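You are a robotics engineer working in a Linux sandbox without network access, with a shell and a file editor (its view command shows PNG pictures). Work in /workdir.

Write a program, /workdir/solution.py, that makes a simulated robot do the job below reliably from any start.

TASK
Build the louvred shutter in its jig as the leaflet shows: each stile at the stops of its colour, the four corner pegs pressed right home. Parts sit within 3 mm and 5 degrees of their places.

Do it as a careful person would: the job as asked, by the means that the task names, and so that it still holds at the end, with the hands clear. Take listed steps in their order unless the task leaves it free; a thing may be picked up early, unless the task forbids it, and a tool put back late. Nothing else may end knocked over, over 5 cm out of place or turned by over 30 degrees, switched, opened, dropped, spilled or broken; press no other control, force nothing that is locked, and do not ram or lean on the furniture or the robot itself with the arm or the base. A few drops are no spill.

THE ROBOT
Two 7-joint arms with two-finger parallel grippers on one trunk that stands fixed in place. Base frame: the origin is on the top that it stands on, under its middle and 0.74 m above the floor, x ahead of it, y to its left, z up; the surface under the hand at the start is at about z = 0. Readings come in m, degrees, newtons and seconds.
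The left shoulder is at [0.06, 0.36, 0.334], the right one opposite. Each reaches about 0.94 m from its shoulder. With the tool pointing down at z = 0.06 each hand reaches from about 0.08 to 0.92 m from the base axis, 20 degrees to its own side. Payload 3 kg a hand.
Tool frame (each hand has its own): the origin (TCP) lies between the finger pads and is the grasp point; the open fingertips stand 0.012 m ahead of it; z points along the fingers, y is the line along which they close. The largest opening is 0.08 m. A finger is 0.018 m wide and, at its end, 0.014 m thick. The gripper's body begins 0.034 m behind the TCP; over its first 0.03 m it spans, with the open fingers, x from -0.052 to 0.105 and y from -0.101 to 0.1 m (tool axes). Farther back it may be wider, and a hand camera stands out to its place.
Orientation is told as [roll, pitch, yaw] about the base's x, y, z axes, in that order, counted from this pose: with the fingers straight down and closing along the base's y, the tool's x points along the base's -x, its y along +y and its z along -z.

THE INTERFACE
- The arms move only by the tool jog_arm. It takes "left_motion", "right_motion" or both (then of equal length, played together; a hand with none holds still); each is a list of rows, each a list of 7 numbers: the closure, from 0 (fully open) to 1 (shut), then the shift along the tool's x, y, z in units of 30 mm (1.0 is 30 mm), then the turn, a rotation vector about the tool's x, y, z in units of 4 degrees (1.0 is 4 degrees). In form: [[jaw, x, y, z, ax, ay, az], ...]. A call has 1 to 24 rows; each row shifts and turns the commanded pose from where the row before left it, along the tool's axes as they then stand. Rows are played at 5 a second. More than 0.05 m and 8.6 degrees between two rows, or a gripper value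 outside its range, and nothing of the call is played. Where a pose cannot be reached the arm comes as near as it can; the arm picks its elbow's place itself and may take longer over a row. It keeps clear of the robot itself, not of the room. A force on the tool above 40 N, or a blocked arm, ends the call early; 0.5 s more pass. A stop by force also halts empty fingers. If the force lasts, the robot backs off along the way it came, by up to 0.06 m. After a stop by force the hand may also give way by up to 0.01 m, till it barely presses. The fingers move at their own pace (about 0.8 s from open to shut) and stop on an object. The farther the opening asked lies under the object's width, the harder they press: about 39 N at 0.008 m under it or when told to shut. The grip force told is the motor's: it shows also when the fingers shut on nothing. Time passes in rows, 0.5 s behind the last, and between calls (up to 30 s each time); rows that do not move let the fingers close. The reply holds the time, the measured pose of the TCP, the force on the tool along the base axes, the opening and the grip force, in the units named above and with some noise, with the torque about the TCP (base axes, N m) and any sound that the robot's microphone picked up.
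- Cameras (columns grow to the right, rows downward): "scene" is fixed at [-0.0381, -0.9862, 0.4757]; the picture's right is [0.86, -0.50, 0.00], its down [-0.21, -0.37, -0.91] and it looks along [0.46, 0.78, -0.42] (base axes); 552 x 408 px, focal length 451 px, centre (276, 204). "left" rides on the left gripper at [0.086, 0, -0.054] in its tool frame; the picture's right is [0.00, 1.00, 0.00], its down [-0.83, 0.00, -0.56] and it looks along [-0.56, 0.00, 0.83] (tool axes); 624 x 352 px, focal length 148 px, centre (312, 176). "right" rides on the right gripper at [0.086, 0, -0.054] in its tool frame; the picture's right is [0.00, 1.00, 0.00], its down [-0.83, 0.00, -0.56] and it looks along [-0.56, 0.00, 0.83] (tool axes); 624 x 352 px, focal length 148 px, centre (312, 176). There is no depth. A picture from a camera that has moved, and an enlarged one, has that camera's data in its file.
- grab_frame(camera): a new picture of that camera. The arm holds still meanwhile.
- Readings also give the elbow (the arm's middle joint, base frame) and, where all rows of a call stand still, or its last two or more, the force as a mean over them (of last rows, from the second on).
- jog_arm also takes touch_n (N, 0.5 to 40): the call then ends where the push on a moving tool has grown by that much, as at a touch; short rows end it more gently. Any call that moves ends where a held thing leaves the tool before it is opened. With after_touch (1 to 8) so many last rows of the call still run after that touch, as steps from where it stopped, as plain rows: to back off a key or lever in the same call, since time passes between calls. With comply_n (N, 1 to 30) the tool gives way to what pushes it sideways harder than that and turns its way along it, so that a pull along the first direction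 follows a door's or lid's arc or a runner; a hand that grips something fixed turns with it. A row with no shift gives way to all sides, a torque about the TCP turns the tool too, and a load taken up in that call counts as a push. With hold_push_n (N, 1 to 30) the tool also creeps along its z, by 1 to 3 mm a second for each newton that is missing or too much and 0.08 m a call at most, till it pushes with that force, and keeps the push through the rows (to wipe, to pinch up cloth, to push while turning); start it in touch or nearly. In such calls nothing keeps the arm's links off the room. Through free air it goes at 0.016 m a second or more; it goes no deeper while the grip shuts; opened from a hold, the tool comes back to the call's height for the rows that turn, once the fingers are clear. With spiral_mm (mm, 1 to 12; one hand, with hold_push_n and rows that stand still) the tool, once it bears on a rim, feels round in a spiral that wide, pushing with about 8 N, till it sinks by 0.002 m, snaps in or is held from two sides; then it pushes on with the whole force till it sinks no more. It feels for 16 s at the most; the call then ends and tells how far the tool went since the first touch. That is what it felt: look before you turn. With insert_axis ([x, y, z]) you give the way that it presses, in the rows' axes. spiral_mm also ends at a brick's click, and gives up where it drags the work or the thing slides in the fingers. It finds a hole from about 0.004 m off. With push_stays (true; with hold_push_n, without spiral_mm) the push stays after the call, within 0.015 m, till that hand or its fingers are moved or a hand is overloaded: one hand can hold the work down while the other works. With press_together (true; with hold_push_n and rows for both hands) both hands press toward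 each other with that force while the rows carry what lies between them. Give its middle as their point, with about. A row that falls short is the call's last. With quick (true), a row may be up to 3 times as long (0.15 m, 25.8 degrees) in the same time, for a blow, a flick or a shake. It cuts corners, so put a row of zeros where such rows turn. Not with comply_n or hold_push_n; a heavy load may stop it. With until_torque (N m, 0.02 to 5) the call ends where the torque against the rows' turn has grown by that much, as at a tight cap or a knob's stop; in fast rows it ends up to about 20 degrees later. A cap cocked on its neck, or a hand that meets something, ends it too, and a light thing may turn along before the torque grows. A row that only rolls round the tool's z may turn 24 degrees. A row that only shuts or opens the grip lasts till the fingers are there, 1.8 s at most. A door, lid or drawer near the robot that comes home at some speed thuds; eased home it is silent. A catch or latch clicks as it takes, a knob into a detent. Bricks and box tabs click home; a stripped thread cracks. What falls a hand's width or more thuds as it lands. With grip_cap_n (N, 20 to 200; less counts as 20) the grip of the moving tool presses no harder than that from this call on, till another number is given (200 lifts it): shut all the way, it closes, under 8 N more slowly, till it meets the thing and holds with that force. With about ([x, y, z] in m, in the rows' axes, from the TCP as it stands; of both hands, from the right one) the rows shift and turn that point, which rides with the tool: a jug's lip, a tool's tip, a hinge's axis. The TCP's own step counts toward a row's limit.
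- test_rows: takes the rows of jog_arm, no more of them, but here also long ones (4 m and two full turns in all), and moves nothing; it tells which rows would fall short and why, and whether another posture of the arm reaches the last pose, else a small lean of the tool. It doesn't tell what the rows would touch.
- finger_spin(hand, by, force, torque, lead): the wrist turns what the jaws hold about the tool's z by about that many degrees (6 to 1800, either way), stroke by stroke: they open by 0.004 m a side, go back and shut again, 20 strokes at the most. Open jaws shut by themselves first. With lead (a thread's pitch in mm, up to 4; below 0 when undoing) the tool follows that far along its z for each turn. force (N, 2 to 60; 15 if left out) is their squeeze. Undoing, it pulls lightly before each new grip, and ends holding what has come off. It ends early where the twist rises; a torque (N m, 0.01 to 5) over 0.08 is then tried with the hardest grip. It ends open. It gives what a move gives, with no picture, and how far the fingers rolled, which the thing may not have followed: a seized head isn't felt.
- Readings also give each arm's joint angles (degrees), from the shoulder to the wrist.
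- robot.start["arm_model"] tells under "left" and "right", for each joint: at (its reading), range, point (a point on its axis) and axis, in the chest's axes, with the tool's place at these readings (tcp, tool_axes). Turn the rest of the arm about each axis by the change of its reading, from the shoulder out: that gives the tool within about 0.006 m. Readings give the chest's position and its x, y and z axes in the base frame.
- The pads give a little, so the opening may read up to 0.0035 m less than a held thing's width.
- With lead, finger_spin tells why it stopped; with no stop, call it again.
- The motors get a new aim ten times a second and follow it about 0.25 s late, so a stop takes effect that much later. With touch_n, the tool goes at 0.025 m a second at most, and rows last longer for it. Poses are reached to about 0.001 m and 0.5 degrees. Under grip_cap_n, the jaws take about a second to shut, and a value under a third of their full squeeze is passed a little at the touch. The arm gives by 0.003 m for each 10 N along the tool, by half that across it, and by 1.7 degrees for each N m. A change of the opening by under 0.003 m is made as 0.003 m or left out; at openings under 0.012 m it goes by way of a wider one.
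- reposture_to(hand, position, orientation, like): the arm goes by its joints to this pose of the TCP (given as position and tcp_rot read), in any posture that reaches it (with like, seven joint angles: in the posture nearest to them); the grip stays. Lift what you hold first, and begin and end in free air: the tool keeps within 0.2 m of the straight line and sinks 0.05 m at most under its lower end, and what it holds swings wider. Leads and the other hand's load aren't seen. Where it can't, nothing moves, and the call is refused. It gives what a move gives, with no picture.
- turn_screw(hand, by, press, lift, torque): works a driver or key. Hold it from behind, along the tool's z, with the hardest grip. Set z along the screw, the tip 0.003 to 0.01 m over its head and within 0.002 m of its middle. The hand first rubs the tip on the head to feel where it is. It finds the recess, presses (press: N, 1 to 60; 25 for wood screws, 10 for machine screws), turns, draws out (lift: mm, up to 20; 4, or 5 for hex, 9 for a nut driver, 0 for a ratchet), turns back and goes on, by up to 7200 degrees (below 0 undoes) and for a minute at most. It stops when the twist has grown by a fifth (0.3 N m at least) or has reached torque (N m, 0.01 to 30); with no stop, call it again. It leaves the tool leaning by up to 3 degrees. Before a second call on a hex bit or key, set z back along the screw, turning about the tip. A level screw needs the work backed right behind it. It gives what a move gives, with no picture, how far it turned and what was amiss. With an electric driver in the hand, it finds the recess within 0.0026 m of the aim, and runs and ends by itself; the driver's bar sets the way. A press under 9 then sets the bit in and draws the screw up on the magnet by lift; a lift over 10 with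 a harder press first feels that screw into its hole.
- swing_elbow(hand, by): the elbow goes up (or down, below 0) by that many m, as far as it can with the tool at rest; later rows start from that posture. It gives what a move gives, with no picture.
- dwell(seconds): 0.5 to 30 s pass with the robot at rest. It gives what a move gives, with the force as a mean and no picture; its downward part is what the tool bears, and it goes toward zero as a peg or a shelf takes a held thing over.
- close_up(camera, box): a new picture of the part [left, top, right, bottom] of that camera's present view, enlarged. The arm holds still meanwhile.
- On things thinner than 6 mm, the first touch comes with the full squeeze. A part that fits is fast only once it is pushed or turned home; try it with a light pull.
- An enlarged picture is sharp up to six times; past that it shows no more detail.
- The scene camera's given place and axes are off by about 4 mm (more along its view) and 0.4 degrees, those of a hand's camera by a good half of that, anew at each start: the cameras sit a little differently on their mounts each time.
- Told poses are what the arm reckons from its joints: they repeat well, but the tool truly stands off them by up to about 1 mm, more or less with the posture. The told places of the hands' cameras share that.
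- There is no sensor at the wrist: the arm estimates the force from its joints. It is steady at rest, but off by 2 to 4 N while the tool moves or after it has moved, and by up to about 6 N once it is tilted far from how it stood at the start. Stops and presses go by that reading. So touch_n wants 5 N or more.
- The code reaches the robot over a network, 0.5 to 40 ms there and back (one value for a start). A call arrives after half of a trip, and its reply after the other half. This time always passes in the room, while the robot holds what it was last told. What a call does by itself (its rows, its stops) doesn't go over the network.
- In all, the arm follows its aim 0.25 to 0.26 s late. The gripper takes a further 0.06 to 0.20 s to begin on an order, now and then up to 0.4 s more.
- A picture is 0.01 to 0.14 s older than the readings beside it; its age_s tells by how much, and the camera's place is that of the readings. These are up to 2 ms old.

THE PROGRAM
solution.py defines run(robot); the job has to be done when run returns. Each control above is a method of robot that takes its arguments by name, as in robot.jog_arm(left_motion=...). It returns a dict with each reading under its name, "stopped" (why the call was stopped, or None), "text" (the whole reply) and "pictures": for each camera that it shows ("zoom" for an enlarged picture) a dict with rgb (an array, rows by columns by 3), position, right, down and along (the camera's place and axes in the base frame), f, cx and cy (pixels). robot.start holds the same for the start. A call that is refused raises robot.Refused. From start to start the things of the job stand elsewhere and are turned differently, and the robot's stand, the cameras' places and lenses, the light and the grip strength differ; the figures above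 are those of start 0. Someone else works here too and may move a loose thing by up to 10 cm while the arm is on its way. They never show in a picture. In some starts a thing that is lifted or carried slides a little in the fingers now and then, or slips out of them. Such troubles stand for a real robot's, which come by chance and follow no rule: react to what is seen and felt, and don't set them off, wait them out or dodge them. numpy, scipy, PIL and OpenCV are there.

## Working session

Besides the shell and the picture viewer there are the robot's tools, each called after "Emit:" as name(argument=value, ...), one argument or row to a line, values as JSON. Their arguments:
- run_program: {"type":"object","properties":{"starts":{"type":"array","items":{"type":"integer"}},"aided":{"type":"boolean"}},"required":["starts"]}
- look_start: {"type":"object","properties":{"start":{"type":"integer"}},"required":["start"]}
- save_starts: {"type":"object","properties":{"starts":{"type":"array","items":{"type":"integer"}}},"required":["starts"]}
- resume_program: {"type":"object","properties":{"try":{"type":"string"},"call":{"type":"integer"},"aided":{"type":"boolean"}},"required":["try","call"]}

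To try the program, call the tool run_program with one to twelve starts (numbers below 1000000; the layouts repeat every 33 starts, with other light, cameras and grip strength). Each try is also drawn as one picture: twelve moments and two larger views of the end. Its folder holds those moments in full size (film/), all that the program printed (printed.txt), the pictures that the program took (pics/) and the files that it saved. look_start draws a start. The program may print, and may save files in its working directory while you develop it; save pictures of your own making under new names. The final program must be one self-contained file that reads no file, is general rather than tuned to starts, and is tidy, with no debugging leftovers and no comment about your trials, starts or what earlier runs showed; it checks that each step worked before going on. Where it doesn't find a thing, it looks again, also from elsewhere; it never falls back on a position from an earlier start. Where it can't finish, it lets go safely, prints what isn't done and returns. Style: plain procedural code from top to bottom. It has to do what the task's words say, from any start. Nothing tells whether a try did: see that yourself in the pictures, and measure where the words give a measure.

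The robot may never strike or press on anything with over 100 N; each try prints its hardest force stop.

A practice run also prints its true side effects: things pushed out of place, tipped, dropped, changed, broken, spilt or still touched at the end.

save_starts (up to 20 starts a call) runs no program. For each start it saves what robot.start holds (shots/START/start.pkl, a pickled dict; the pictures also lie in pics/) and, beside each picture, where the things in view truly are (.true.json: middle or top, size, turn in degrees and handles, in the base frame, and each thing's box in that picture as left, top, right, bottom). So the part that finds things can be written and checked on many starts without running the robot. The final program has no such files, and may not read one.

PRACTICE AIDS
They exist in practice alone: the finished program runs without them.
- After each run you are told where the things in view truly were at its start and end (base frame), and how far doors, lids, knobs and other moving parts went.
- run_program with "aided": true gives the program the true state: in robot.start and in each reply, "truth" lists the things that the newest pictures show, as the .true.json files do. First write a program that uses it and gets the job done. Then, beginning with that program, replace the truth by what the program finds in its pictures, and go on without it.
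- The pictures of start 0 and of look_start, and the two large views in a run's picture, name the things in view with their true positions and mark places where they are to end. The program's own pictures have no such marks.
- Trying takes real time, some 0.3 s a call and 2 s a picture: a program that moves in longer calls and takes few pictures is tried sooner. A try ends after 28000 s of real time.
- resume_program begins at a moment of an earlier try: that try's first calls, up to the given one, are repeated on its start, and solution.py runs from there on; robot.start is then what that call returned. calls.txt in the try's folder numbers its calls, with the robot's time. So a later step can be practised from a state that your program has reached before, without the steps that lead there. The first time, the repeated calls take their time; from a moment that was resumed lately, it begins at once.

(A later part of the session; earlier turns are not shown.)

View /workdir/v/m_scene0.jpg

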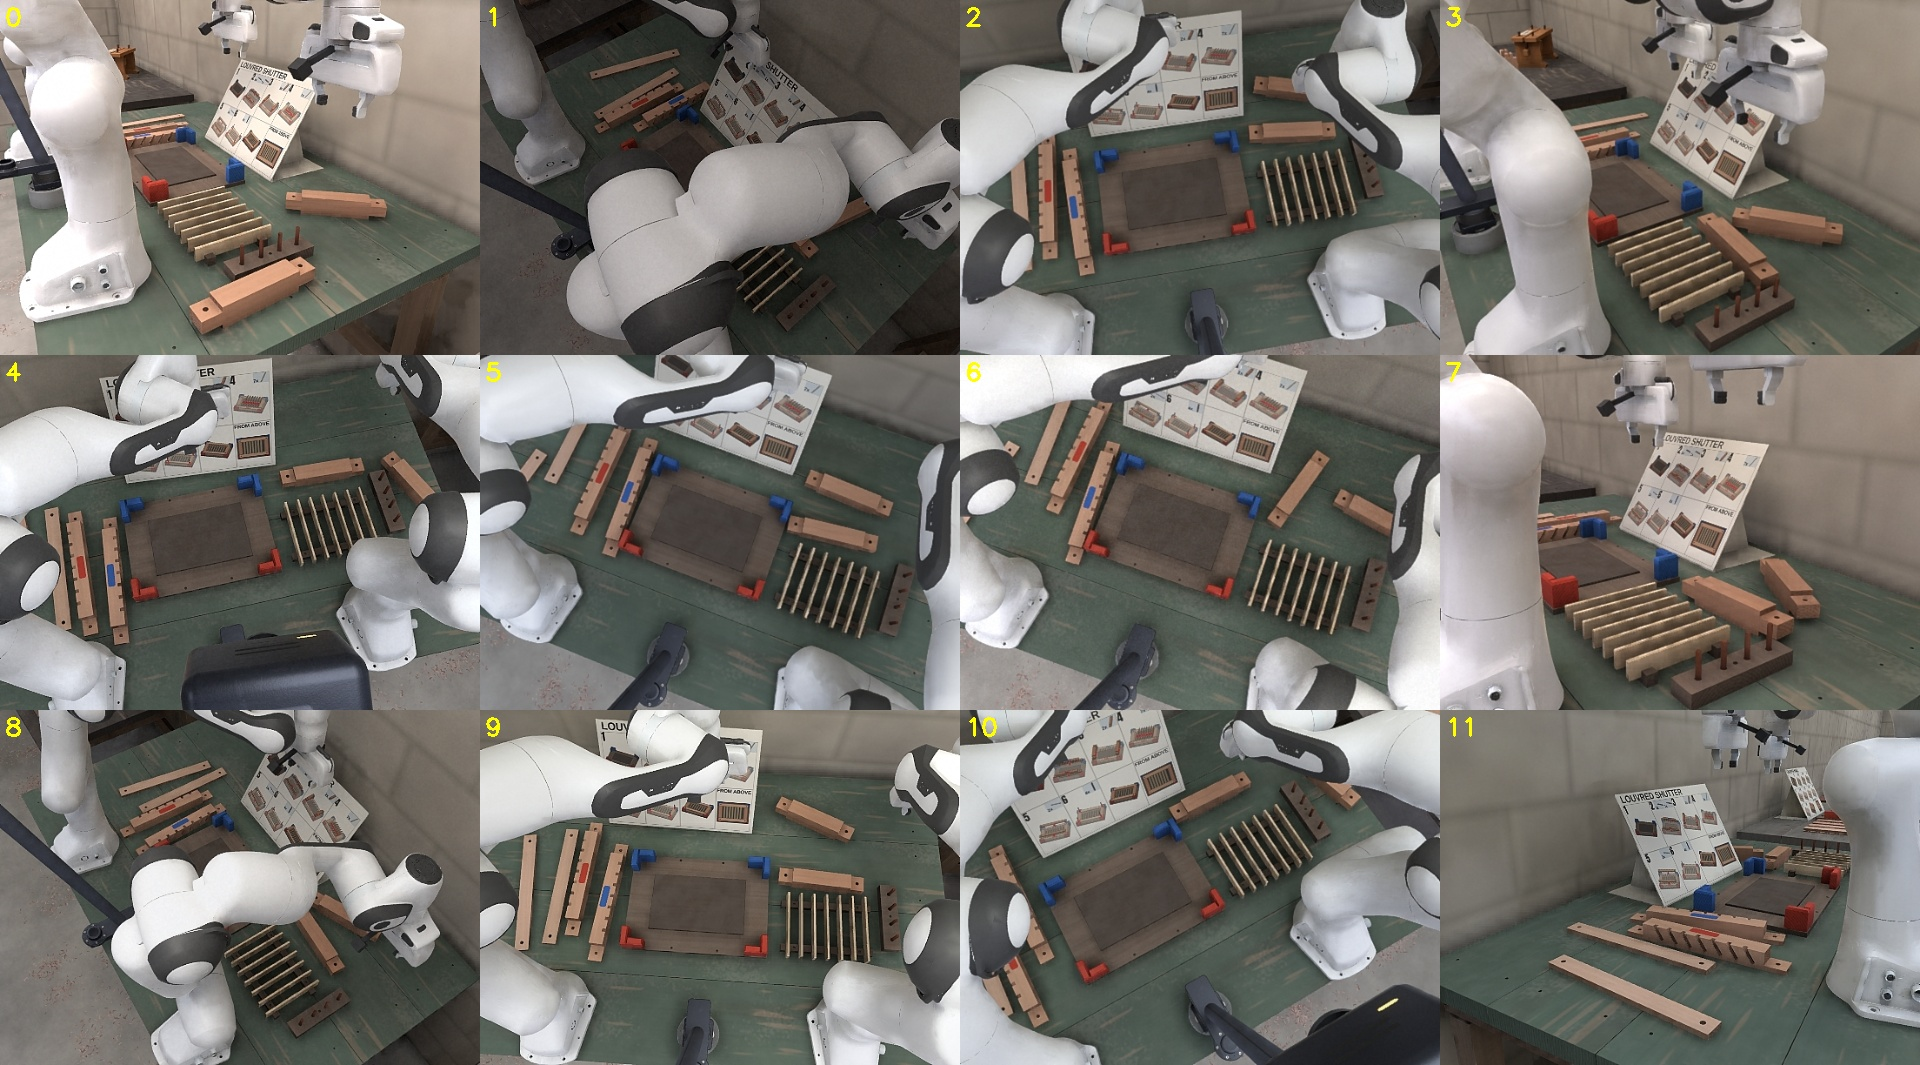

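```bash
cd /workdir; cat > dev/lib0.py <<'E'
import numpy as np, cv2, pickle, time
from scipy.spatial.transform import Rotation as Rot
R0=np.diag([-1.,1,-1])
def rpy(r,p,y): return Rot.from_euler('xyz',[r,p,y],degrees=True).as_matrix()@R0
S={}
def upd(r):
    for k,v in r.items():
        if k!='pictures': S[k]=v
    return r
def pose(h): return np.array(S[h+'_position']), rpy(*S[h+'_tcp_rot'])
def rows_to(p0,Ra,p1,Rb,jaw,step=0.045,ang=8):
    rv=Rot.from_matrix(Ra.T@Rb).as_rotvec()
    n=int(max(1,np.ceil(np.linalg.norm(p1-p0)/step),np.ceil(np.degrees(np.linalg.norm(rv))/ang)))
    rows=[];R=Ra
    for i in range(n):
        rows.append([jaw]+list(R.T@(p1-p0)/n/0.03)+list(np.degrees(rv)/n/4))
        R=R@Rot.from_rotvec(rv/n).as_matrix()
    return [[float(x) for x in r] for r in rows]
def go(robot,h,p,R,jaw=0,step=0.045,ang=8,**kw):
    p0,Ra=pose(h)
    rows=rows_to(p0,Ra,np.array(p,float),R,jaw,step,ang)
    for i in range(0,len(rows),24):
        r=upd(robot.jog_arm(**{h+'_motion':rows[i:i+24]},**kw))
        if r['stopped']: print('STOP',r['stopped']);break
    return r
def proj(c,P):
    d=np.asarray(P)-c['position']
    z=d@c['along']
    return np.stack([c['cx']+c['f']*(d@c['right'])/z,c['cy']+c['f']*(d@c['down'])/z],-1)
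E
cat dev/lib0.py > solution.py; cat >> solution.py <<'E'
def run(robot):
    upd(robot.start)
    print([a for a in dir(robot) if not a.startswith('_')])
    print(robot.start.get('truth'))
    r=go(robot,'left',[0.50,0.06,0.30],rpy(0,-15,0))
    print(r['text']); print(r.keys(), r['pictures'].keys())
    r=robot.grab_frame(camera='left'); print(r['text'])
    c=r['pictures']['left']
    for y in [0.21,0.11,0.0,-0.1]:
      for x,z in [(0.66,0.16),(0.60,0.055)]:
        u,v=proj(c,[x,y,z])
        t=time.time()
        r=robot.close_up(camera='left',box=[int(u-55),int(v-45),int(u+55),int(v+45)])
        z=r['pictures']['zoom']; print(time.time()-t,{k:(v if k!='rgb' else v.shape) for k,v in z.items()})
    print(r['text'])
    r=go(robot,'left',[0.40,0.05,0.30],rpy(0,34,0))
    print(r['text'])
    r=robot.grab_frame(camera='left'); print(r.get('truth'))
    r=robot.close_up(camera='left',box=[212,96,412,256]);print({k:(v if k!='rgb' else v.shape) for k,v in r['pictures']['zoom'].items()})
    r=go(robot,'left',[0.42,0.38,0.30],rpy(0,34,0))
    r=robot.close_up(camera='left',box=[212,76,412,276]);print({k:(v if k!='rgb' else v.shape) for k,v in r['pictures']['zoom'].items()})
    r=robot.close_up(camera='left',box=[0,0,624,352]);print({k:(v if k!='rgb' else v.shape) for k,v in r['pictures']['zoom'].items()})
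    r=go(robot,'right',[0.42,-0.38,0.30],rpy(0,34,0))
    r=robot.close_up(camera='right',box=[212,76,412,276])
E
```

```text
(no output)
```

Emit:
run_program(
  starts=[0],
  aided=true,
)

```text
start 0: the program ran to its end; ended at 8 s after 18 calls; force stops 0; side effects: none; picture: runs/004_start0/film.png
truly, at the start (base frame, m): front shutter stile middle [0.34, 0.339, 0.018], turned 2.0 degrees; cover strip middle [0.372, 0.414, 0.005], turned -3.0 degrees; shutter rail middle [0.575, -0.397, 0.023], turned 51.0 degrees; back shutter stile middle [0.318, 0.262, 0.018], turned 0.0 degrees; cover strip middle [0.403, 0.502, 0.005], turned 5.0 degrees; shutter rail middle [0.251, -0.56, 0.023], turned 94.0 degrees; louvre slat middle [0.29, -0.213, 0.023], turned -90.0 degrees; louvre slat middle [0.29, -0.247, 0.023], turned -90.0 degrees; louvre slat middle [0.29, -0.281, 0.023], turned -90.0 degrees; louvre slat middle [0.29, -0.315, 0.023], turned -90.0 degrees; louvre slat middle [0.29, -0.349, 0.023], turned -90.0 degrees; louvre slat middle [0.29, -0.383, 0.023], turned -90.0 degrees; louvre slat middle [0.29, -0.417, 0.023], turned -90.0 degrees; corner peg middle [0.267, -0.485, 0.034], turned -90.0 degrees; corner peg middle [0.309, -0.485, 0.034], turned -90.0 degrees; corner peg middle [0.351, -0.485, 0.034], turned -90.0 degrees
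truly, at the end (base frame, m): front shutter stile middle [0.34, 0.339, 0.018], turned 2.0 degrees; cover strip middle [0.372, 0.414, 0.005], turned -3.0 degrees; shutter rail middle [0.575, -0.397, 0.023], turned 51.0 degrees; back shutter stile middle [0.318, 0.262, 0.018], turned 0.0 degrees; cover strip middle [0.403, 0.502, 0.005], turned 5.0 degrees; shutter rail middle [0.251, -0.56, 0.023], turned 94.0 degrees; louvre slat middle [0.29, -0.213, 0.023], turned -90.0 degrees; louvre slat middle [0.29, -0.247, 0.023], turned -90.0 degrees; louvre slat middle [0.29, -0.281, 0.023], turned -90.0 degrees; louvre slat middle [0.29, -0.315, 0.023], turned -90.0 degrees; louvre slat middle [0.29, -0.349, 0.023], turned -90.0 degrees; louvre slat middle [0.29, -0.383, 0.023], turned -90.0 degrees; louvre slat middle [0.29, -0.417, 0.023], turned -90.0 degrees; corner peg middle [0.267, -0.485, 0.034], turned -90.0 degrees; corner peg middle [0.309, -0.485, 0.034], turned -90.0 degrees; corner peg middle [0.351, -0.485, 0.034], turned -90.0 degrees
_z': [0.0, 0.035]}, {'name': 'cover strip', 'centre': [0.403, 0.502, 0.005], 'size': [0.34, 0.036, 0.01], 'yaw': 5.0, 'tilt': 0, 'foot_top_z': [0.0, 0.01]}, {'name': 'shutter rail', 'centre': [0.251, -0.56, 0.023], 'size': [0.04, 0.23, 0.045], 'yaw': 94.0, 'tilt': 0, 'foot_top_z': [0.0, 0.045]}, {'name': 'louvre slat', 'centre': [0.29, -0.213, 0.023], 'size': [0.006, 0.174, 0.03], 'yaw': -90.0, 'tilt': 0, 'foot_top_z': [0.008, 0.038]}, {'name': 'louvre slat', 'centre': [0.29, -0.247, 0.023], 'size': [0.006, 0.174, 0.03], 'yaw': -90.0, 'tilt': 0, 'foot_top_z': [0.008, 0.038]}, {'name': 'louvre slat', 'centre': [0.29, -0.281, 0.023], 'size': [0.006, 0.174, 0.03], 'yaw': -90.0, 'tilt': 0, 'foot_top_z': [0.008, 0.038]}, {'name':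 'louvre slat', 'centre': [0.29, -0.315, 0.023], 'size': [0.006, 0.174, 0.03], 'yaw': -90.0, 'tilt': 0, 'foot_top_z': [0.008, 0.038]}, {'name': 'louvre slat', 'centre': [0.29, -0.349, 0.023], 'size': [0.006, 0.174, 0.03], 'yaw': -90.0, 'tilt': 0, 'foot_top_z': [0.008, 0.038]}, {'name': 'louvre slat', 'centre': [0.29, -0.383, 0.023], 'size': [0.006, 0.174, 0.03], 'yaw': -90.0, 'tilt': 0, 'foot_top_z': [0.008, 0.038]}, {'name': 'louvre slat', 'centre': [0.29, -0.417, 0.023], 'size': [0.006, 0.174, 0.03], 'yaw': -90.0, 'tilt': 0, 'foot_top_z': [0.008, 0.038]}, {'name': 'corner peg', 'centre': [0.267, -0.485, 0.034], 'size': [0.008, 0.008, 0.06], 'yaw': -90.0, 'tilt': 0, 'foot_top_z': [0.004, 0.064]}, {'name': 'corner peg', 'centre': [0.309, -0.485, 0.034], 'size': [0.008, 0.008, 0.06], 'yaw': -90.0, 'tilt': 0, 'foot_top_z': [0.004, 0.064]}, {'name': 'corner peg', 'centre': [0.351, -0.485, 0.034], 'size': [0.008, 0.008, 0.06], 'yaw': -90.0, 'tilt': 0, 'foot_top_z': [0.004, 0.064]}]
{'position': array([0.3614, 0.049 , 0.393 ]), 'right': array([-0.0048,  1.    ,  0.0061]), 'down': array([ 1.0e+00,  4.8e-03, -4.0e-04]), 'along': array([-4.0e-04,  6.1e-03, -1.0e+00]), 'f': 326.6, 'cx': 312.0, 'cy': 176.0, 'age_s': 0.05, 'rgb': (352, 624, 3)}
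{'position': array([0.3811, 0.379 , 0.3921]), 'right': array([2.0e-04, 1.0e+00, 2.2e-03]), 'down': array([ 1.e+00, -2.e-04,  3.e-03]), 'along': array([ 0.003 ,  0.0022, -1.    ]), 'f': 261.3, 'cx': 312.0, 'cy': 176.0, 'age_s': 0.026, 'rgb': (352, 624, 3)}
{'position': array([0.3811, 0.379 , 0.3921]), 'right': array([2.0e-04, 1.0e+00, 2.2e-03]), 'down': array([ 1.e+00, -3.e-04,  3.e-03]), 'along': array([ 0.003 ,  0.0022, -1.    ]), 'f': 148.4, 'cx': 312.0, 'cy': 176.0, 'age_s': 0.036, 'rgb': (352, 624, 3)}
```

```bash
cd /workdir; ls runs/004_start0 runs/004_start0/*/; cut -c1-400 runs/004_start0/printed.txt; cat runs/004_start0/calls.txt | cut -c1-200
```

```text
runs/004_start0:
calls.txt
film
film.png
pics
printed.txt
solution.py

runs/004_start0/film/:
00_0s.png
01_0s.png
02_0s.png
03_6s.png
04_6s.png
05_6s.png
06_6s.png
07_6s.png
08_6s.png
09_8s.png
10_8s.png
11_8s.png

runs/004_start0/pics/:
000_left.json
000_left.png
000_right.json
000_right.png
000_scene.json
000_scene.png
002_left.json
002_left.png
003_zoom.json
003_zoom.png
004_zoom.json
004_zoom.png
005_zoom.json
005_zoom.png
006_zoom.json
006_zoom.png
007_zoom.json
007_zoom.png
008_zoom.json
008_zoom.png
009_zoom.json
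009_zoom.png
010_zoom.json
010_zoom.png
012_left.json
012_left.png
013_zoom.json
013_zoom.png
016_zoom.json
016_zoom.png
017_zoom.json
017_zoom.png
019_zoom.json
019_zoom.png
['Refused', 'start']
[{'name': 'front shutter stile', 'centre': [0.34, 0.339, 0.018], 'size': [0.34, 0.036, 0.035], 'yaw': 2.0, 'tilt': 0, 'foot_top_z': [0.0, 0.035]}, {'name': 'cover strip', 'centre': [0.372, 0.414, 0.005], 'size': [0.34, 0.036, 0.01], 'yaw': -3.0, 'tilt': 0, 'foot_top_z': [0.0, 0.01]}, {'name': 'shutter rail', 'centre': [0.575, -0.397, 0.023], 'size': [0.04, 0.23, 0.045], 'yaw': 51.0, 'tilt': 0, 'fo
time_s: 1.1
left_position: [0.4994, 0.0597, 0.2996]
left_tcp_rot: [-0.4, -15.2, 0.0]
left_force: [0.8, -0.3, 1.5]
left_wrist_torque: [0.04, 0.16, 0.15]
left_opening: 0.0799
left_grasp_force: 0.1
left_joint angles: [26.6, -5.9, 9.2, 134.3, -11.9, 39.5, 44.3]
left_elbow: [0.0979, 0.3261, 0.657]
right_position: [0.4564, -0.4923, 0.3024]
right_tcp_rot: [0.0, 0.0, -0.1]
right_force: [-0.5, -0.4, 0.4]
right_wrist_torque: [0.05, -0.04, -0.04]
right_opening: 0.0799
right_grasp_force: 0.1
right_joint angles: [-19.4, -20.5, 0.9, 145.0, 0.3, 55.5, -18.6]
right_elbow: [0.0288, -0.348, 0.659]
left joints allow a turn about the tool's z of: [250.0, -70.0]
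chest position: [-0.0001, -0.0, 0.3341]
chest axes: [[1.0, 0.0001, 0.0], [-0.0001, 1.0, 0.0], [0.0, 0.0, 1.0]]
dict_keys(['stopped', 'text', 'time_s', 'left_position', 'left_tcp_rot', 'left_force', 'left_wrist_torque', 'left_opening', 'left_grasp_force', 'left_joint angles', 'left_elbow', 'right_position', 'right_tcp_rot', 'right_force', 'right_wrist_torque', 'right_opening', 'right_grasp_force', 'right_joint angles', 'right_elbow', "left joints allow a turn about the tool's z of", 'chest position', 'chest
taken
0.29874491691589355 {'position': array([0.4035, 0.0596, 0.3295]), 'right': array([ 0.0022,  1.    , -0.0057]), 'down': array([0.6506, 0.0029, 0.7594]), 'along': array([ 0.7594, -0.0055, -0.6507]), 'f': 580.6, 'cx': 22.6, 'cy': 105.6, 'age_s': 0.046, 'rgb': (352, 624, 3)}
0.32525062561035156 {'position': array([0.4035, 0.0596, 0.3295]), 'right': array([ 0.0022,  1.    , -0.0056]), 'down': array([0.6507, 0.0028, 0.7594]), 'along': array([ 0.7594, -0.0055, -0.6508]), 'f': 580.6, 'cx': 42.1, 'cy': 320.7, 'age_s': 0.022, 'rgb': (352, 624, 3)}
0.2924468517303467 {'position': array([0.4035, 0.0596, 0.3295]), 'right': array([ 0.0022,  1.    , -0.0056]), 'down': array([0.6507, 0.0028, 0.7593]), 'along': array([ 0.7593, -0.0054, -0.6508]), 'f': 580.6, 'cx': 214.2, 'cy': 105.6, 'age_s': 0.032, 'rgb': (352, 624, 3)}
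0.37302446365356445 {'position': array([0.4035, 0.0596, 0.3295]), 'right': array([ 0.0022,  1.    , -0.0055]), 'down': array([0.6509, 0.0027, 0.7592]), 'along': array([ 0.7592, -0.0053, -0.651 ]), 'f': 580.6, 'cx': 222.0, 'cy': 320.7, 'age_s': 0.019, 'rgb': (352, 624, 3)}
0.29419898986816406 {'position': array([0.4036, 0.0596, 0.3295]), 'right': array([ 0.0023,  1.    , -0.0054]), 'down': array([0.651 , 0.0026, 0.7591]), 'along': array([ 0.7591, -0.0054, -0.6511]), 'f': 580.6, 'cx': 425.4, 'cy': 105.6, 'age_s': 0.039, 'rgb': (352, 624, 3)}
0.2768747806549072 {'position': array([0.4036, 0.0596, 0.3295]), 'right': array([ 0.0024,  1.    , -0.0054]), 'down': array([0.6511, 0.0025, 0.759 ]), 'along': array([ 0.759 , -0.0054, -0.6512]), 'f': 580.6, 'cx': 417.6, 'cy': 320.7, 'age_s': 0.049, 'rgb': (352, 624, 3)}
0.28167271614074707 {'position': array([0.4036, 0.0596, 0.3296]), 'right': array([ 0.0025,  1.    , -0.0053]), 'down': array([0.6513, 0.0024, 0.7588]), 'along': array([ 0.7588, -0.0054, -0.6514]), 'f': 580.6, 'cx': 613.2, 'cy': 105.6, 'age_s': 0.036, 'rgb': (352, 624, 3)}
0.2528395652770996 {'position': array([0.4036, 0.0596, 0.3296]), 'right': array([ 0.0026,  1.    , -0.0053]), 'down': array([0.6514, 0.0023, 0.7588]), 'along': array([ 0.7588, -0.0055, -0.6515]), 'f': 580.6, 'cx': 593.6, 'cy': 320.7, 'age_s': 0.046, 'rgb': (352, 624, 3)}
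3.91 times; it has an f, cx and cy of its own
time_s: 3.1
left_position: [0.4009, 0.0502, 0.3007]
left_tcp_rot: [0.3, 34.2, 0.4]
left_force: [1.4, -0.8, -2.1]
left_wrist_torque: [0.04, 0.35, 0.01]
left_opening: 0.0799
left_grasp_force: 0.0
left_joint angles: [27.0, 4.1, 7.4, 117.1, 18.0, 88.2, 29.5]
left_elbow: [0.148, 0.3031, 0.6429]
right_position: [0.4565, -0.4925, 0.3024]
right_tcp_rot: [-0.1, 0.0, -0.1]
right_force: [-0.4, -0.5, 0.4]
right_wrist_torque: [0.07, -0.04, -0.05]
right_opening: 0.0799
right_grasp_force: 0.1
right_joint angles: [-19.4, -20.5, 0.9, 145.0, 0.3, 55.4, -18.6]
right_elbow: [0.0288, -0.348, 0.659]
left joints allow a turn about the tool's z of: [230.0, -90.0]
chest position: [-0.0, -0.0, 0.3341]
chest axes: [[1.0, 0.0, -0.0001], [0.0, 1.0, 0.0], [0.0001, 0.0, 1.0]]
[{'name': 'front shutter stile', 'centre': [0.34, 0.339, 0.018], 'size': [0.34, 0.036, 0.035], 'yaw': 2.0, 'tilt': 0, 'foot_top_z': [0.0, 0.035]}, {'name': 'cover strip', 'centre': [0.372, 0.414, 0.005], 'size': [0.34, 0.036, 0.01], 'yaw': -3.0, 'tilt': 0, 'foot_top_z': [0.0, 0.01]}, {'name': 'shutter rail', 'centre': [0.575, -0.397, 0.023], 'size': [0.04, 0.23, 0.045], 'yaw': 51.0, 'tilt': 0, 'fo
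{'position': array([0.3614, 0.049 , 0.393 ]), 'right': array([-0.0048,  1.    ,  0.0061]), 'down': array([ 1.0e+00,  4.8e-03, -4.0e-04]), 'along': array([-4.0e-04,  6.1e-03, -1.0e+00]), 'f': 326.6, 'cx': 312.0, 'cy': 176.0, 'age_s': 0.05, 'rgb': (352, 624, 3)}
{'position': array([0.3811, 0.379 , 0.3921]), 'right': array([2.0e-04, 1.0e+00, 2.2e-03]), 'down': array([ 1.e+00, -2.e-04,  3.e-03]), 'along': array([ 0.003 ,  0.0022, -1.    ]), 'f': 261.3, 'cx': 312.0, 'cy': 176.0, 'age_s': 0.026, 'rgb': (352, 624, 3)}
{'position': array([0.3811, 0.379 , 0.3921]), 'right': array([2.0e-04, 1.0e+00, 2.2e-03]), 'down': array([ 1.e+00, -3.e-04,  3.e-03]), 'along': array([ 0.003 ,  0.0022, -1.    ]), 'f': 148.4, 'cx': 312.0, 'cy': 176.0, 'age_s': 0.036, 'rgb': (352, 624, 3)}
1 1.1 s jog_arm
2 1.1 s grab_frame
3 1.1 s close_up
4 1.1 s close_up
5 1.1 s close_up
6 1.1 s close_up
7 1.1 s close_up
8 1.1 s close_up
9 1.2 s close_up
10 1.2 s close_up
11 3.1 s jog_arm
12 3.1 s grab_frame
13 3.1 s close_up
14 6.0 s jog_arm
15 6.0 s close_up
16 6.0 s close_up
17 7.5 s jog_arm
18 7.5 s close_up
```

View /workdir/runs/004_start0/film.png

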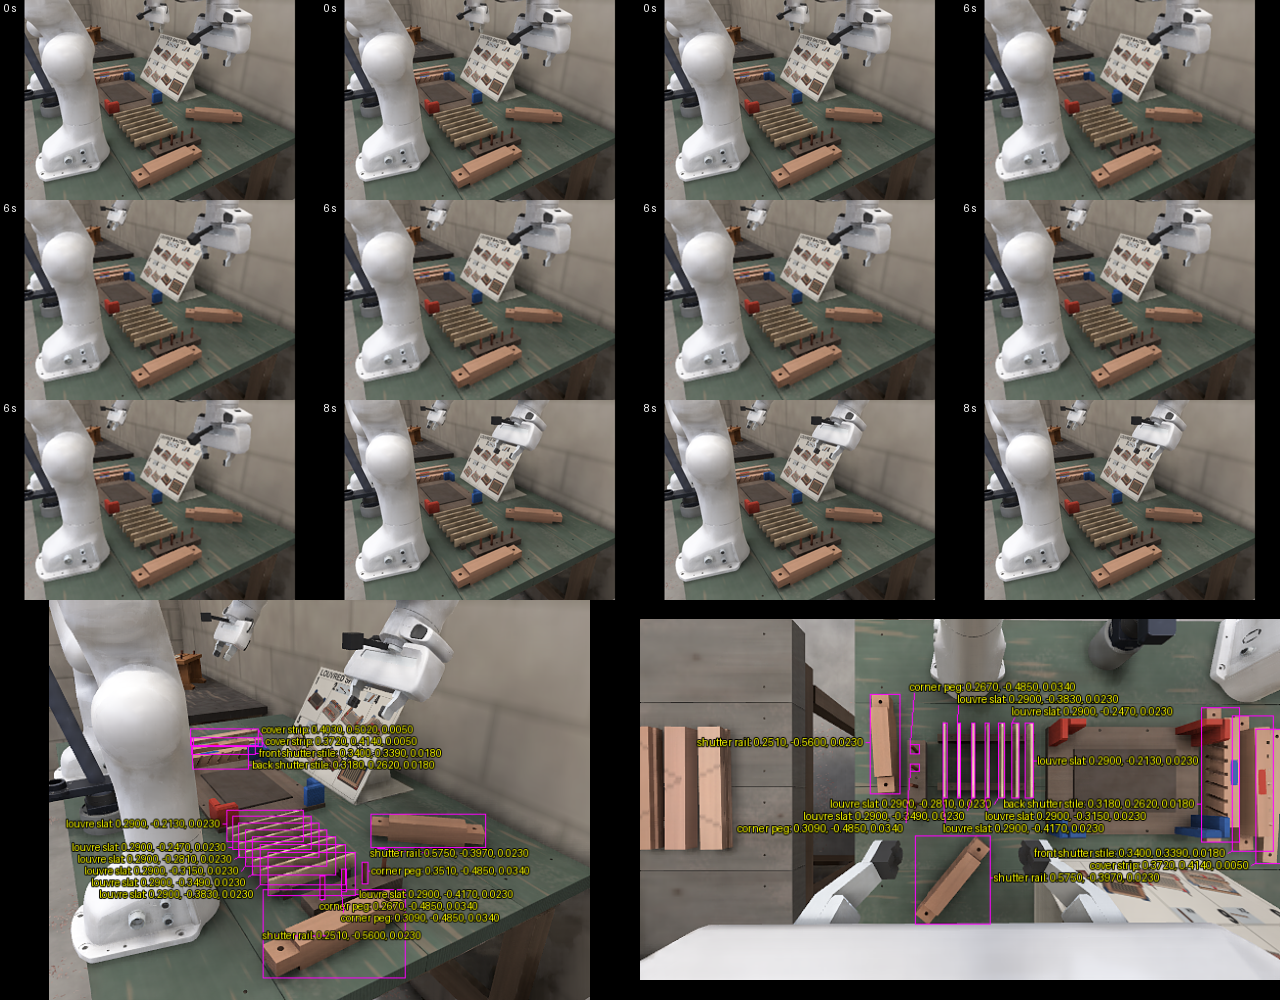

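```bash
cd /workdir; cat > dev/tile.py <<'E'
import sys,cv2,numpy as np
# usage: tile.py out ncol scale rot files...
out,n,sc,rot=sys.argv[1],int(sys.argv[2]),float(sys.argv[3]),int(sys.argv[4])
ims=[]
for f in sys.argv[5:]:
    im=cv2.imread(f)
    if rot: im=im[::-1,::-1].copy()
    im=cv2.resize(im,None,fx=sc,fy=sc,interpolation=cv2.INTER_CUBIC if sc>1 else cv2.INTER_AREA)
    cv2.putText(im,f.split('/')[-1][:-4],(3,14),0,0.5,(0,255,255),1)
    ims.append(im)
H=max(i.shape[0] for i in ims);W=max(i.shape[1] for i in ims)
ims=[cv2.copyMakeBorder(i,0,H-i.shape[0],0,W-i.shape[1],0) for i in ims]
while len(ims)%n: ims.append(ims[0]*0)
cv2.imwrite(out,np.vstack([np.hstack(ims[i:i+n]) for i in range(0,len(ims),n)]))
E
P=runs/004_start0/pics; python3 dev/tile.py v/a.png 2 1.4 1 $P/003_zoom.png $P/007_zoom.png $P/004_zoom.png $P/008_zoom.png $P/009_zoom.png $P/010_zoom.png;  python3 dev/tile.py v/b.png 2 1.5 1 $P/013_zoom.png $P/016_zoom.png $P/017_zoom.png $P/019_zoom.png
```

```text
(no output)
```

View /workdir/v/a.png

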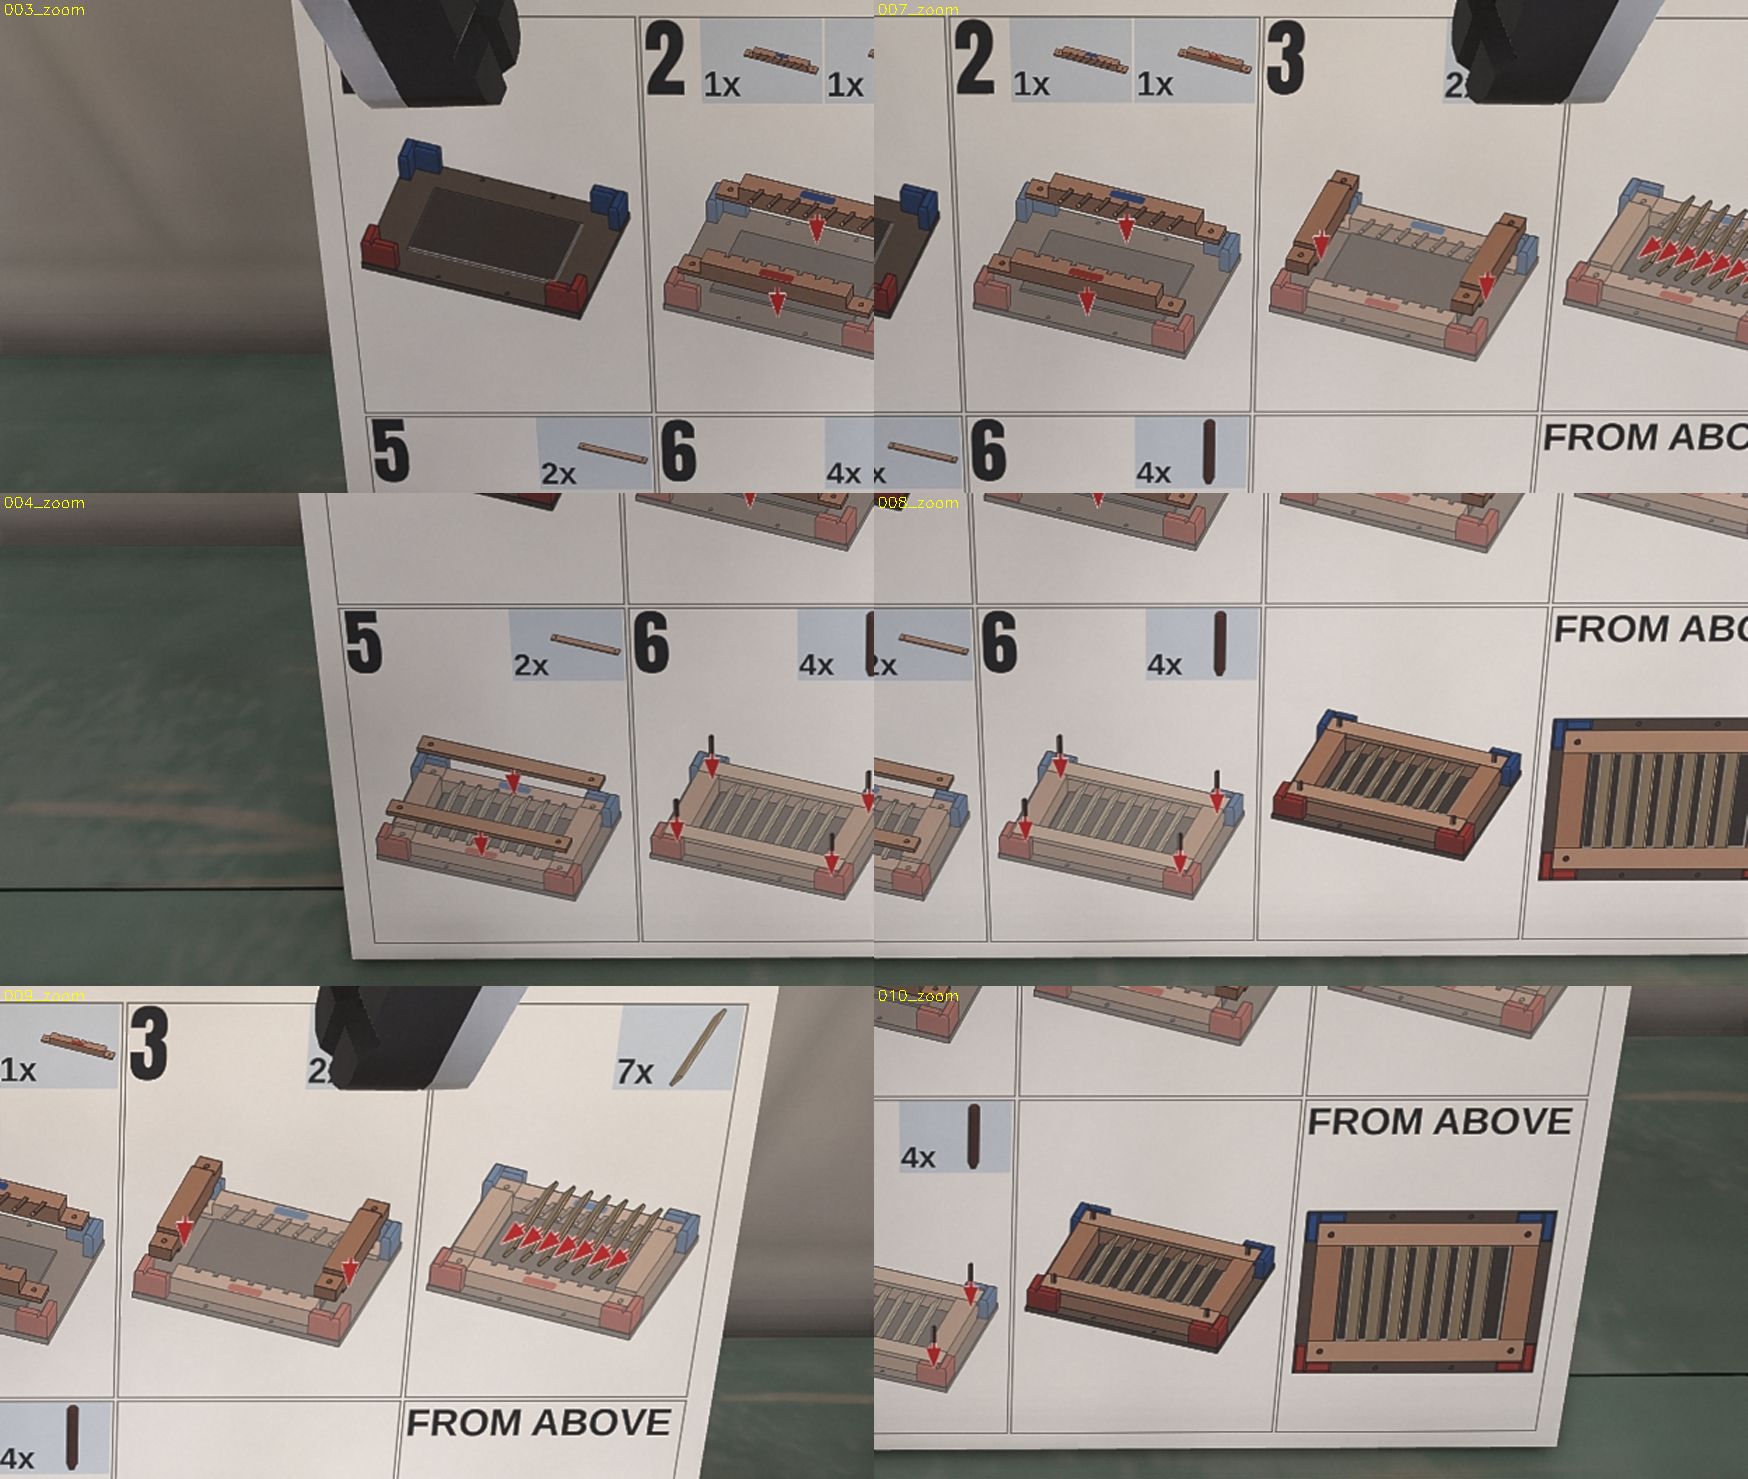

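View /workdir/v/b.png

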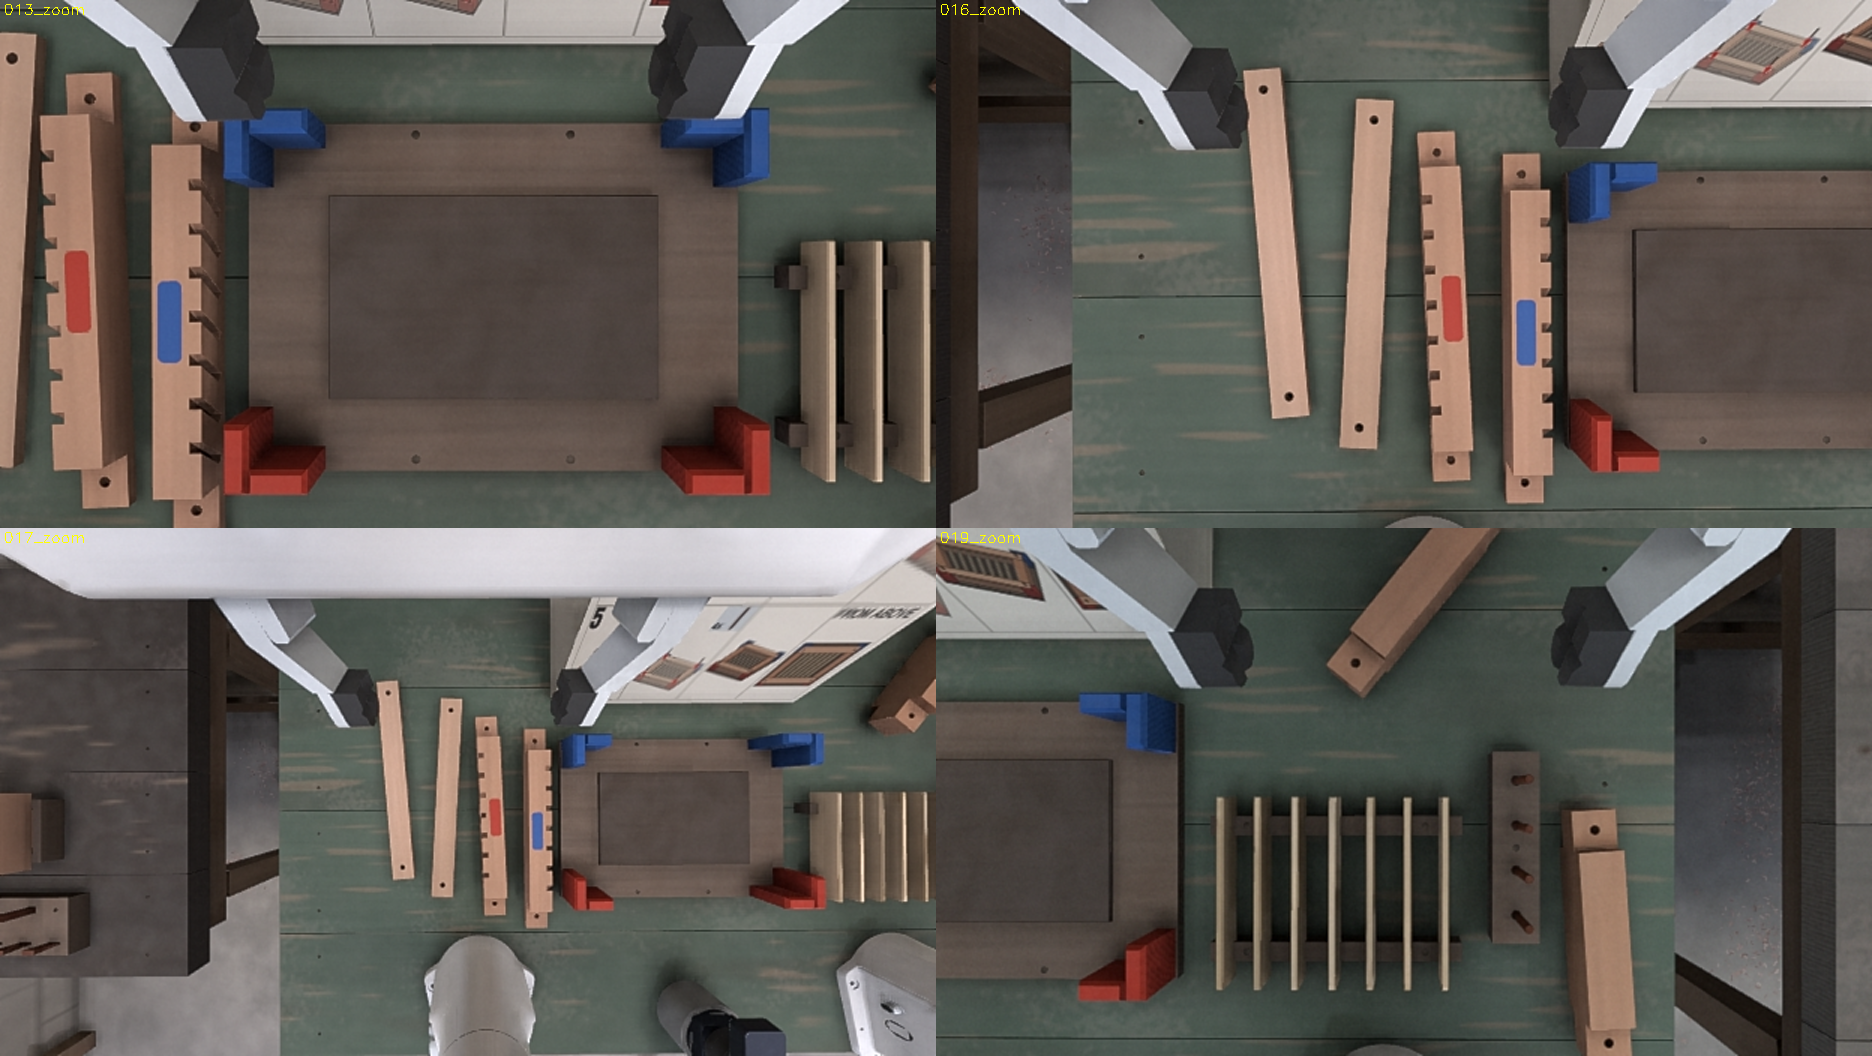

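```bash
cd /workdir; cat > dev/c.py <<'E'
exec(open('dev/lib0.py').read())
ims=[]
for s in range(12):
    d=pickle.load(open(f'shots/{s}/start.pkl','rb'))
    for h in ['left','right']:
        c=d['pictures'][h]; R=np.array(d['arm_model'][h]['tool_axes']).T; p=np.array(d[h+'_position'])
        print(s,h,np.round(R.T@(c['position']-p),4),np.round(R.T@c['along'],4),np.round(R.T@c['right'],4))
    ims.append(cv2.resize(d['pictures']['left']['rgb'][200:320,200:424,::-1],None,fx=2,fy=2))
cv2.imwrite('v/a.png',np.vstack([np.hstack(ims[i:i+3]) for i in range(0,12,3)]))
E
python3 dev/c.py
cat dev/lib0.py > solution.py; cat >> solution.py <<'E'
CAMP=np.array([0.085,0,-0.0545]); CAMA=np.array([-0.5628,0,0.8266])
def zoom(robot,h,P,k):
    p,R=pose(h)
    c=dict(position=p+R@CAMP,right=R[:,1],along=R@CAMA,down=R@np.array([-0.8266,0,-0.5628]),f=148.4,cx=312,cy=176)
    u,v=proj(c,P); w,hh=312/k,176/k
    u=min(max(u,w),624-w);v=min(max(v,hh),352-hh)
    return robot.close_up(camera=h,box=[float(u-w),float(v-hh),float(u+w),float(v+hh)])['pictures']['zoom']
def view(robot,h,P,dist,R):
    go(robot,h,np.array(P)-R@CAMA*dist-R@CAMP,R)
    for i in range(3):
        r=upd(robot.dwell(seconds=0.5)); print(r[h+'_position'],r[h+'_tcp_rot'],r[h+'_force'],end=' | ')
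    print()
def run(robot):
    upd(robot.start)
    L,Rr='left','right'
    view(robot,L,[0.32,0.3,0.03],0.22,rpy(0,34,0))
    for P,k in [([0.32,0.3,0.03],1.3),([0.32,0.262,0.035],6),([0.2,0.262,0.035],4),([0.34,0.339,0.035],6),([0.22,0.339,0.035],4),([0.22,0.2,0.035],5),([0.22,0.42,0.01],6)]:
        zoom(robot,L,P,k)
    view(robot,L,[0.32,0.25,0.02],0.25,rpy(0,-10,90))
    for P,k in [([0.32,0.25,0.02],2.5),([0.32,0.25,0.02],6),([0.22,0.23,0.02],6),([0.43,0.22,0.02],6)]:
        zoom(robot,L,P,k)
    view(robot,L,[0.34,0.36,0.02],0.3,rpy(0,20,0))
    view(robot,L,[0.34,0.36,0.02],0.19,rpy(0,-15,-90))
    for P,k in [([0.34,0.36,0.02],2),([0.34,0.36,0.02],6),([0.22,0.36,0.02],6),([0.46,0.36,0.02],6)]:
        zoom(robot,L,P,k)
    view(robot,Rr,[0.22,-0.4,0.02],0.19,rpy(0,10,0))
    for P,k in [([0.24,-0.4,0.02],2),([0.21,-0.4,0.02],6),([0.27,-0.485,0.04],6),([0.16,-0.56,0.02],4)]:
        zoom(robot,Rr,P,k)
    view(robot,Rr,[0.31,-0.47,0.03],0.22,rpy(0,0,80))
    for P,k in [([0.31,-0.47,0.03],2),([0.31,-0.485,0.04],6),([0.38,-0.485,0.04],6),([0.33,-0.56,0.02],4),([0.22,-0.417,0.02],6)]:
        zoom(robot,Rr,P,k)
    view(robot,Rr,[0.31,-0.45,0.03],0.2,rpy(0,34,0))
    for P,k in [([0.31,-0.45,0.03],1.5),([0.33,-0.485,0.04],6),([0.34,-0.555,0.04],6),([0.35,-0.4,0.02],6)]:
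        zoom(robot,Rr,P,k)
E
```

```text
0 left [ 0.0848 -0.0005 -0.0542] [-0.5625  0.001   0.8268] [ 3.e-04  1.e+00 -9.e-04]
0 right [ 0.0853 -0.0005 -0.0549] [-0.5623  0.0015  0.8269] [ 7.0e-04  1.0e+00 -1.3e-03]
1 left [ 0.0845 -0.0002 -0.054 ] [-5.618e-01 -1.000e-04  8.273e-01] [7.e-04 1.e+00 6.e-04]
1 right [ 0.0857 -0.0007 -0.0549] [-5.619e-01 -4.000e-04  8.272e-01] [3.e-04 1.e+00 6.e-04]
2 left [ 0.0849 -0.0006 -0.0543] [-5.605e-01 -4.000e-04  8.281e-01] [4.e-04 1.e+00 8.e-04]
2 right [ 0.0856 -0.0006 -0.0549] [-5.607e-01 -6.000e-04  8.280e-01] [6.0e-04 1.0e+00 1.2e-03]
3 left [ 0.0846 -0.0004 -0.054 ] [-5.608e-01 -5.000e-04  8.279e-01] [-3.e-04  1.e+00  4.e-04]
3 right [ 0.0854 -0.0004 -0.0552] [-5.609e-01 -3.000e-04  8.279e-01] [-1.e-04  1.e+00  2.e-04]
4 left [ 0.0848 -0.0004 -0.054 ] [-5.621e-01  2.000e-04  8.271e-01] [ 0.e+00  1.e+00 -2.e-04]
4 right [ 0.0856 -0.0004 -0.0549] [-5.618e-01  1.000e-04  8.273e-01] [-2.e-04  1.e+00 -3.e-04]
5 left [ 0.0846 -0.0004 -0.0541] [-5.606e-01 -7.000e-04  8.280e-01] [-1.4e-03  1.0e+00 -2.0e-04]
5 right [ 0.0859 -0.0006 -0.0548] [-5.605e-01 -4.000e-04  8.282e-01] [-1.3e-03  1.0e+00 -2.0e-04]
6 left [ 0.0847 -0.0006 -0.0543] [-5.634e-01 -6.000e-04  8.261e-01] [-1.e-03  1.e+00 -1.e-04]
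6 right [ 0.0853 -0.0007 -0.0549] [-5.632e-01 -4.000e-04  8.264e-01] [-1.2e-03  1.0e+00 -3.0e-04]
7 left [ 0.0849 -0.0006 -0.0542] [-5.625e-01 -5.000e-04  8.268e-01] [-0.e+00  1.e+00  6.e-04]
7 right [ 0.0856 -0.0005 -0.0548] [-5.627e-01 -4.000e-04  8.267e-01] [1.e-04 1.e+00 6.e-04]
8 left [ 0.0849 -0.0003 -0.054 ] [-0.562   0.0011  0.8272] [-4.0e-04  1.0e+00 -1.5e-03]
8 right [ 0.0854 -0.0004 -0.0552] [-0.5618  0.001   0.8272] [-4.0e-04  1.0e+00 -1.5e-03]
9 left [ 0.0846 -0.0007 -0.0543] [-0.5627  0.0011  0.8268] [ 5.e-04  1.e+00 -1.e-03]
9 right [ 0.0853 -0.0004 -0.0548] [-0.5629  0.0012  0.8265] [ 6.0e-04  1.0e+00 -1.1e-03]
10 left [ 0.0845 -0.0007 -0.0544] [-5.625e-01  7.000e-04  8.268e-01] [ 0.     1.    -0.001]
10 right [ 0.0858 -0.0003 -0.0549] [-5.622e-01  7.000e-04  8.269e-01] [-1.e-04  1.e+00 -9.e-04]
11 left [ 0.0846 -0.0003 -0.0542] [-5.630e-01  1.000e-04  8.264e-01] [-9.e-04  1.e+00 -7.e-04]
11 right [ 0.0856 -0.0006 -0.0551] [-5.628e-01  1.000e-04  8.266e-01] [-1.e-03  1.e+00 -8.e-04]
```

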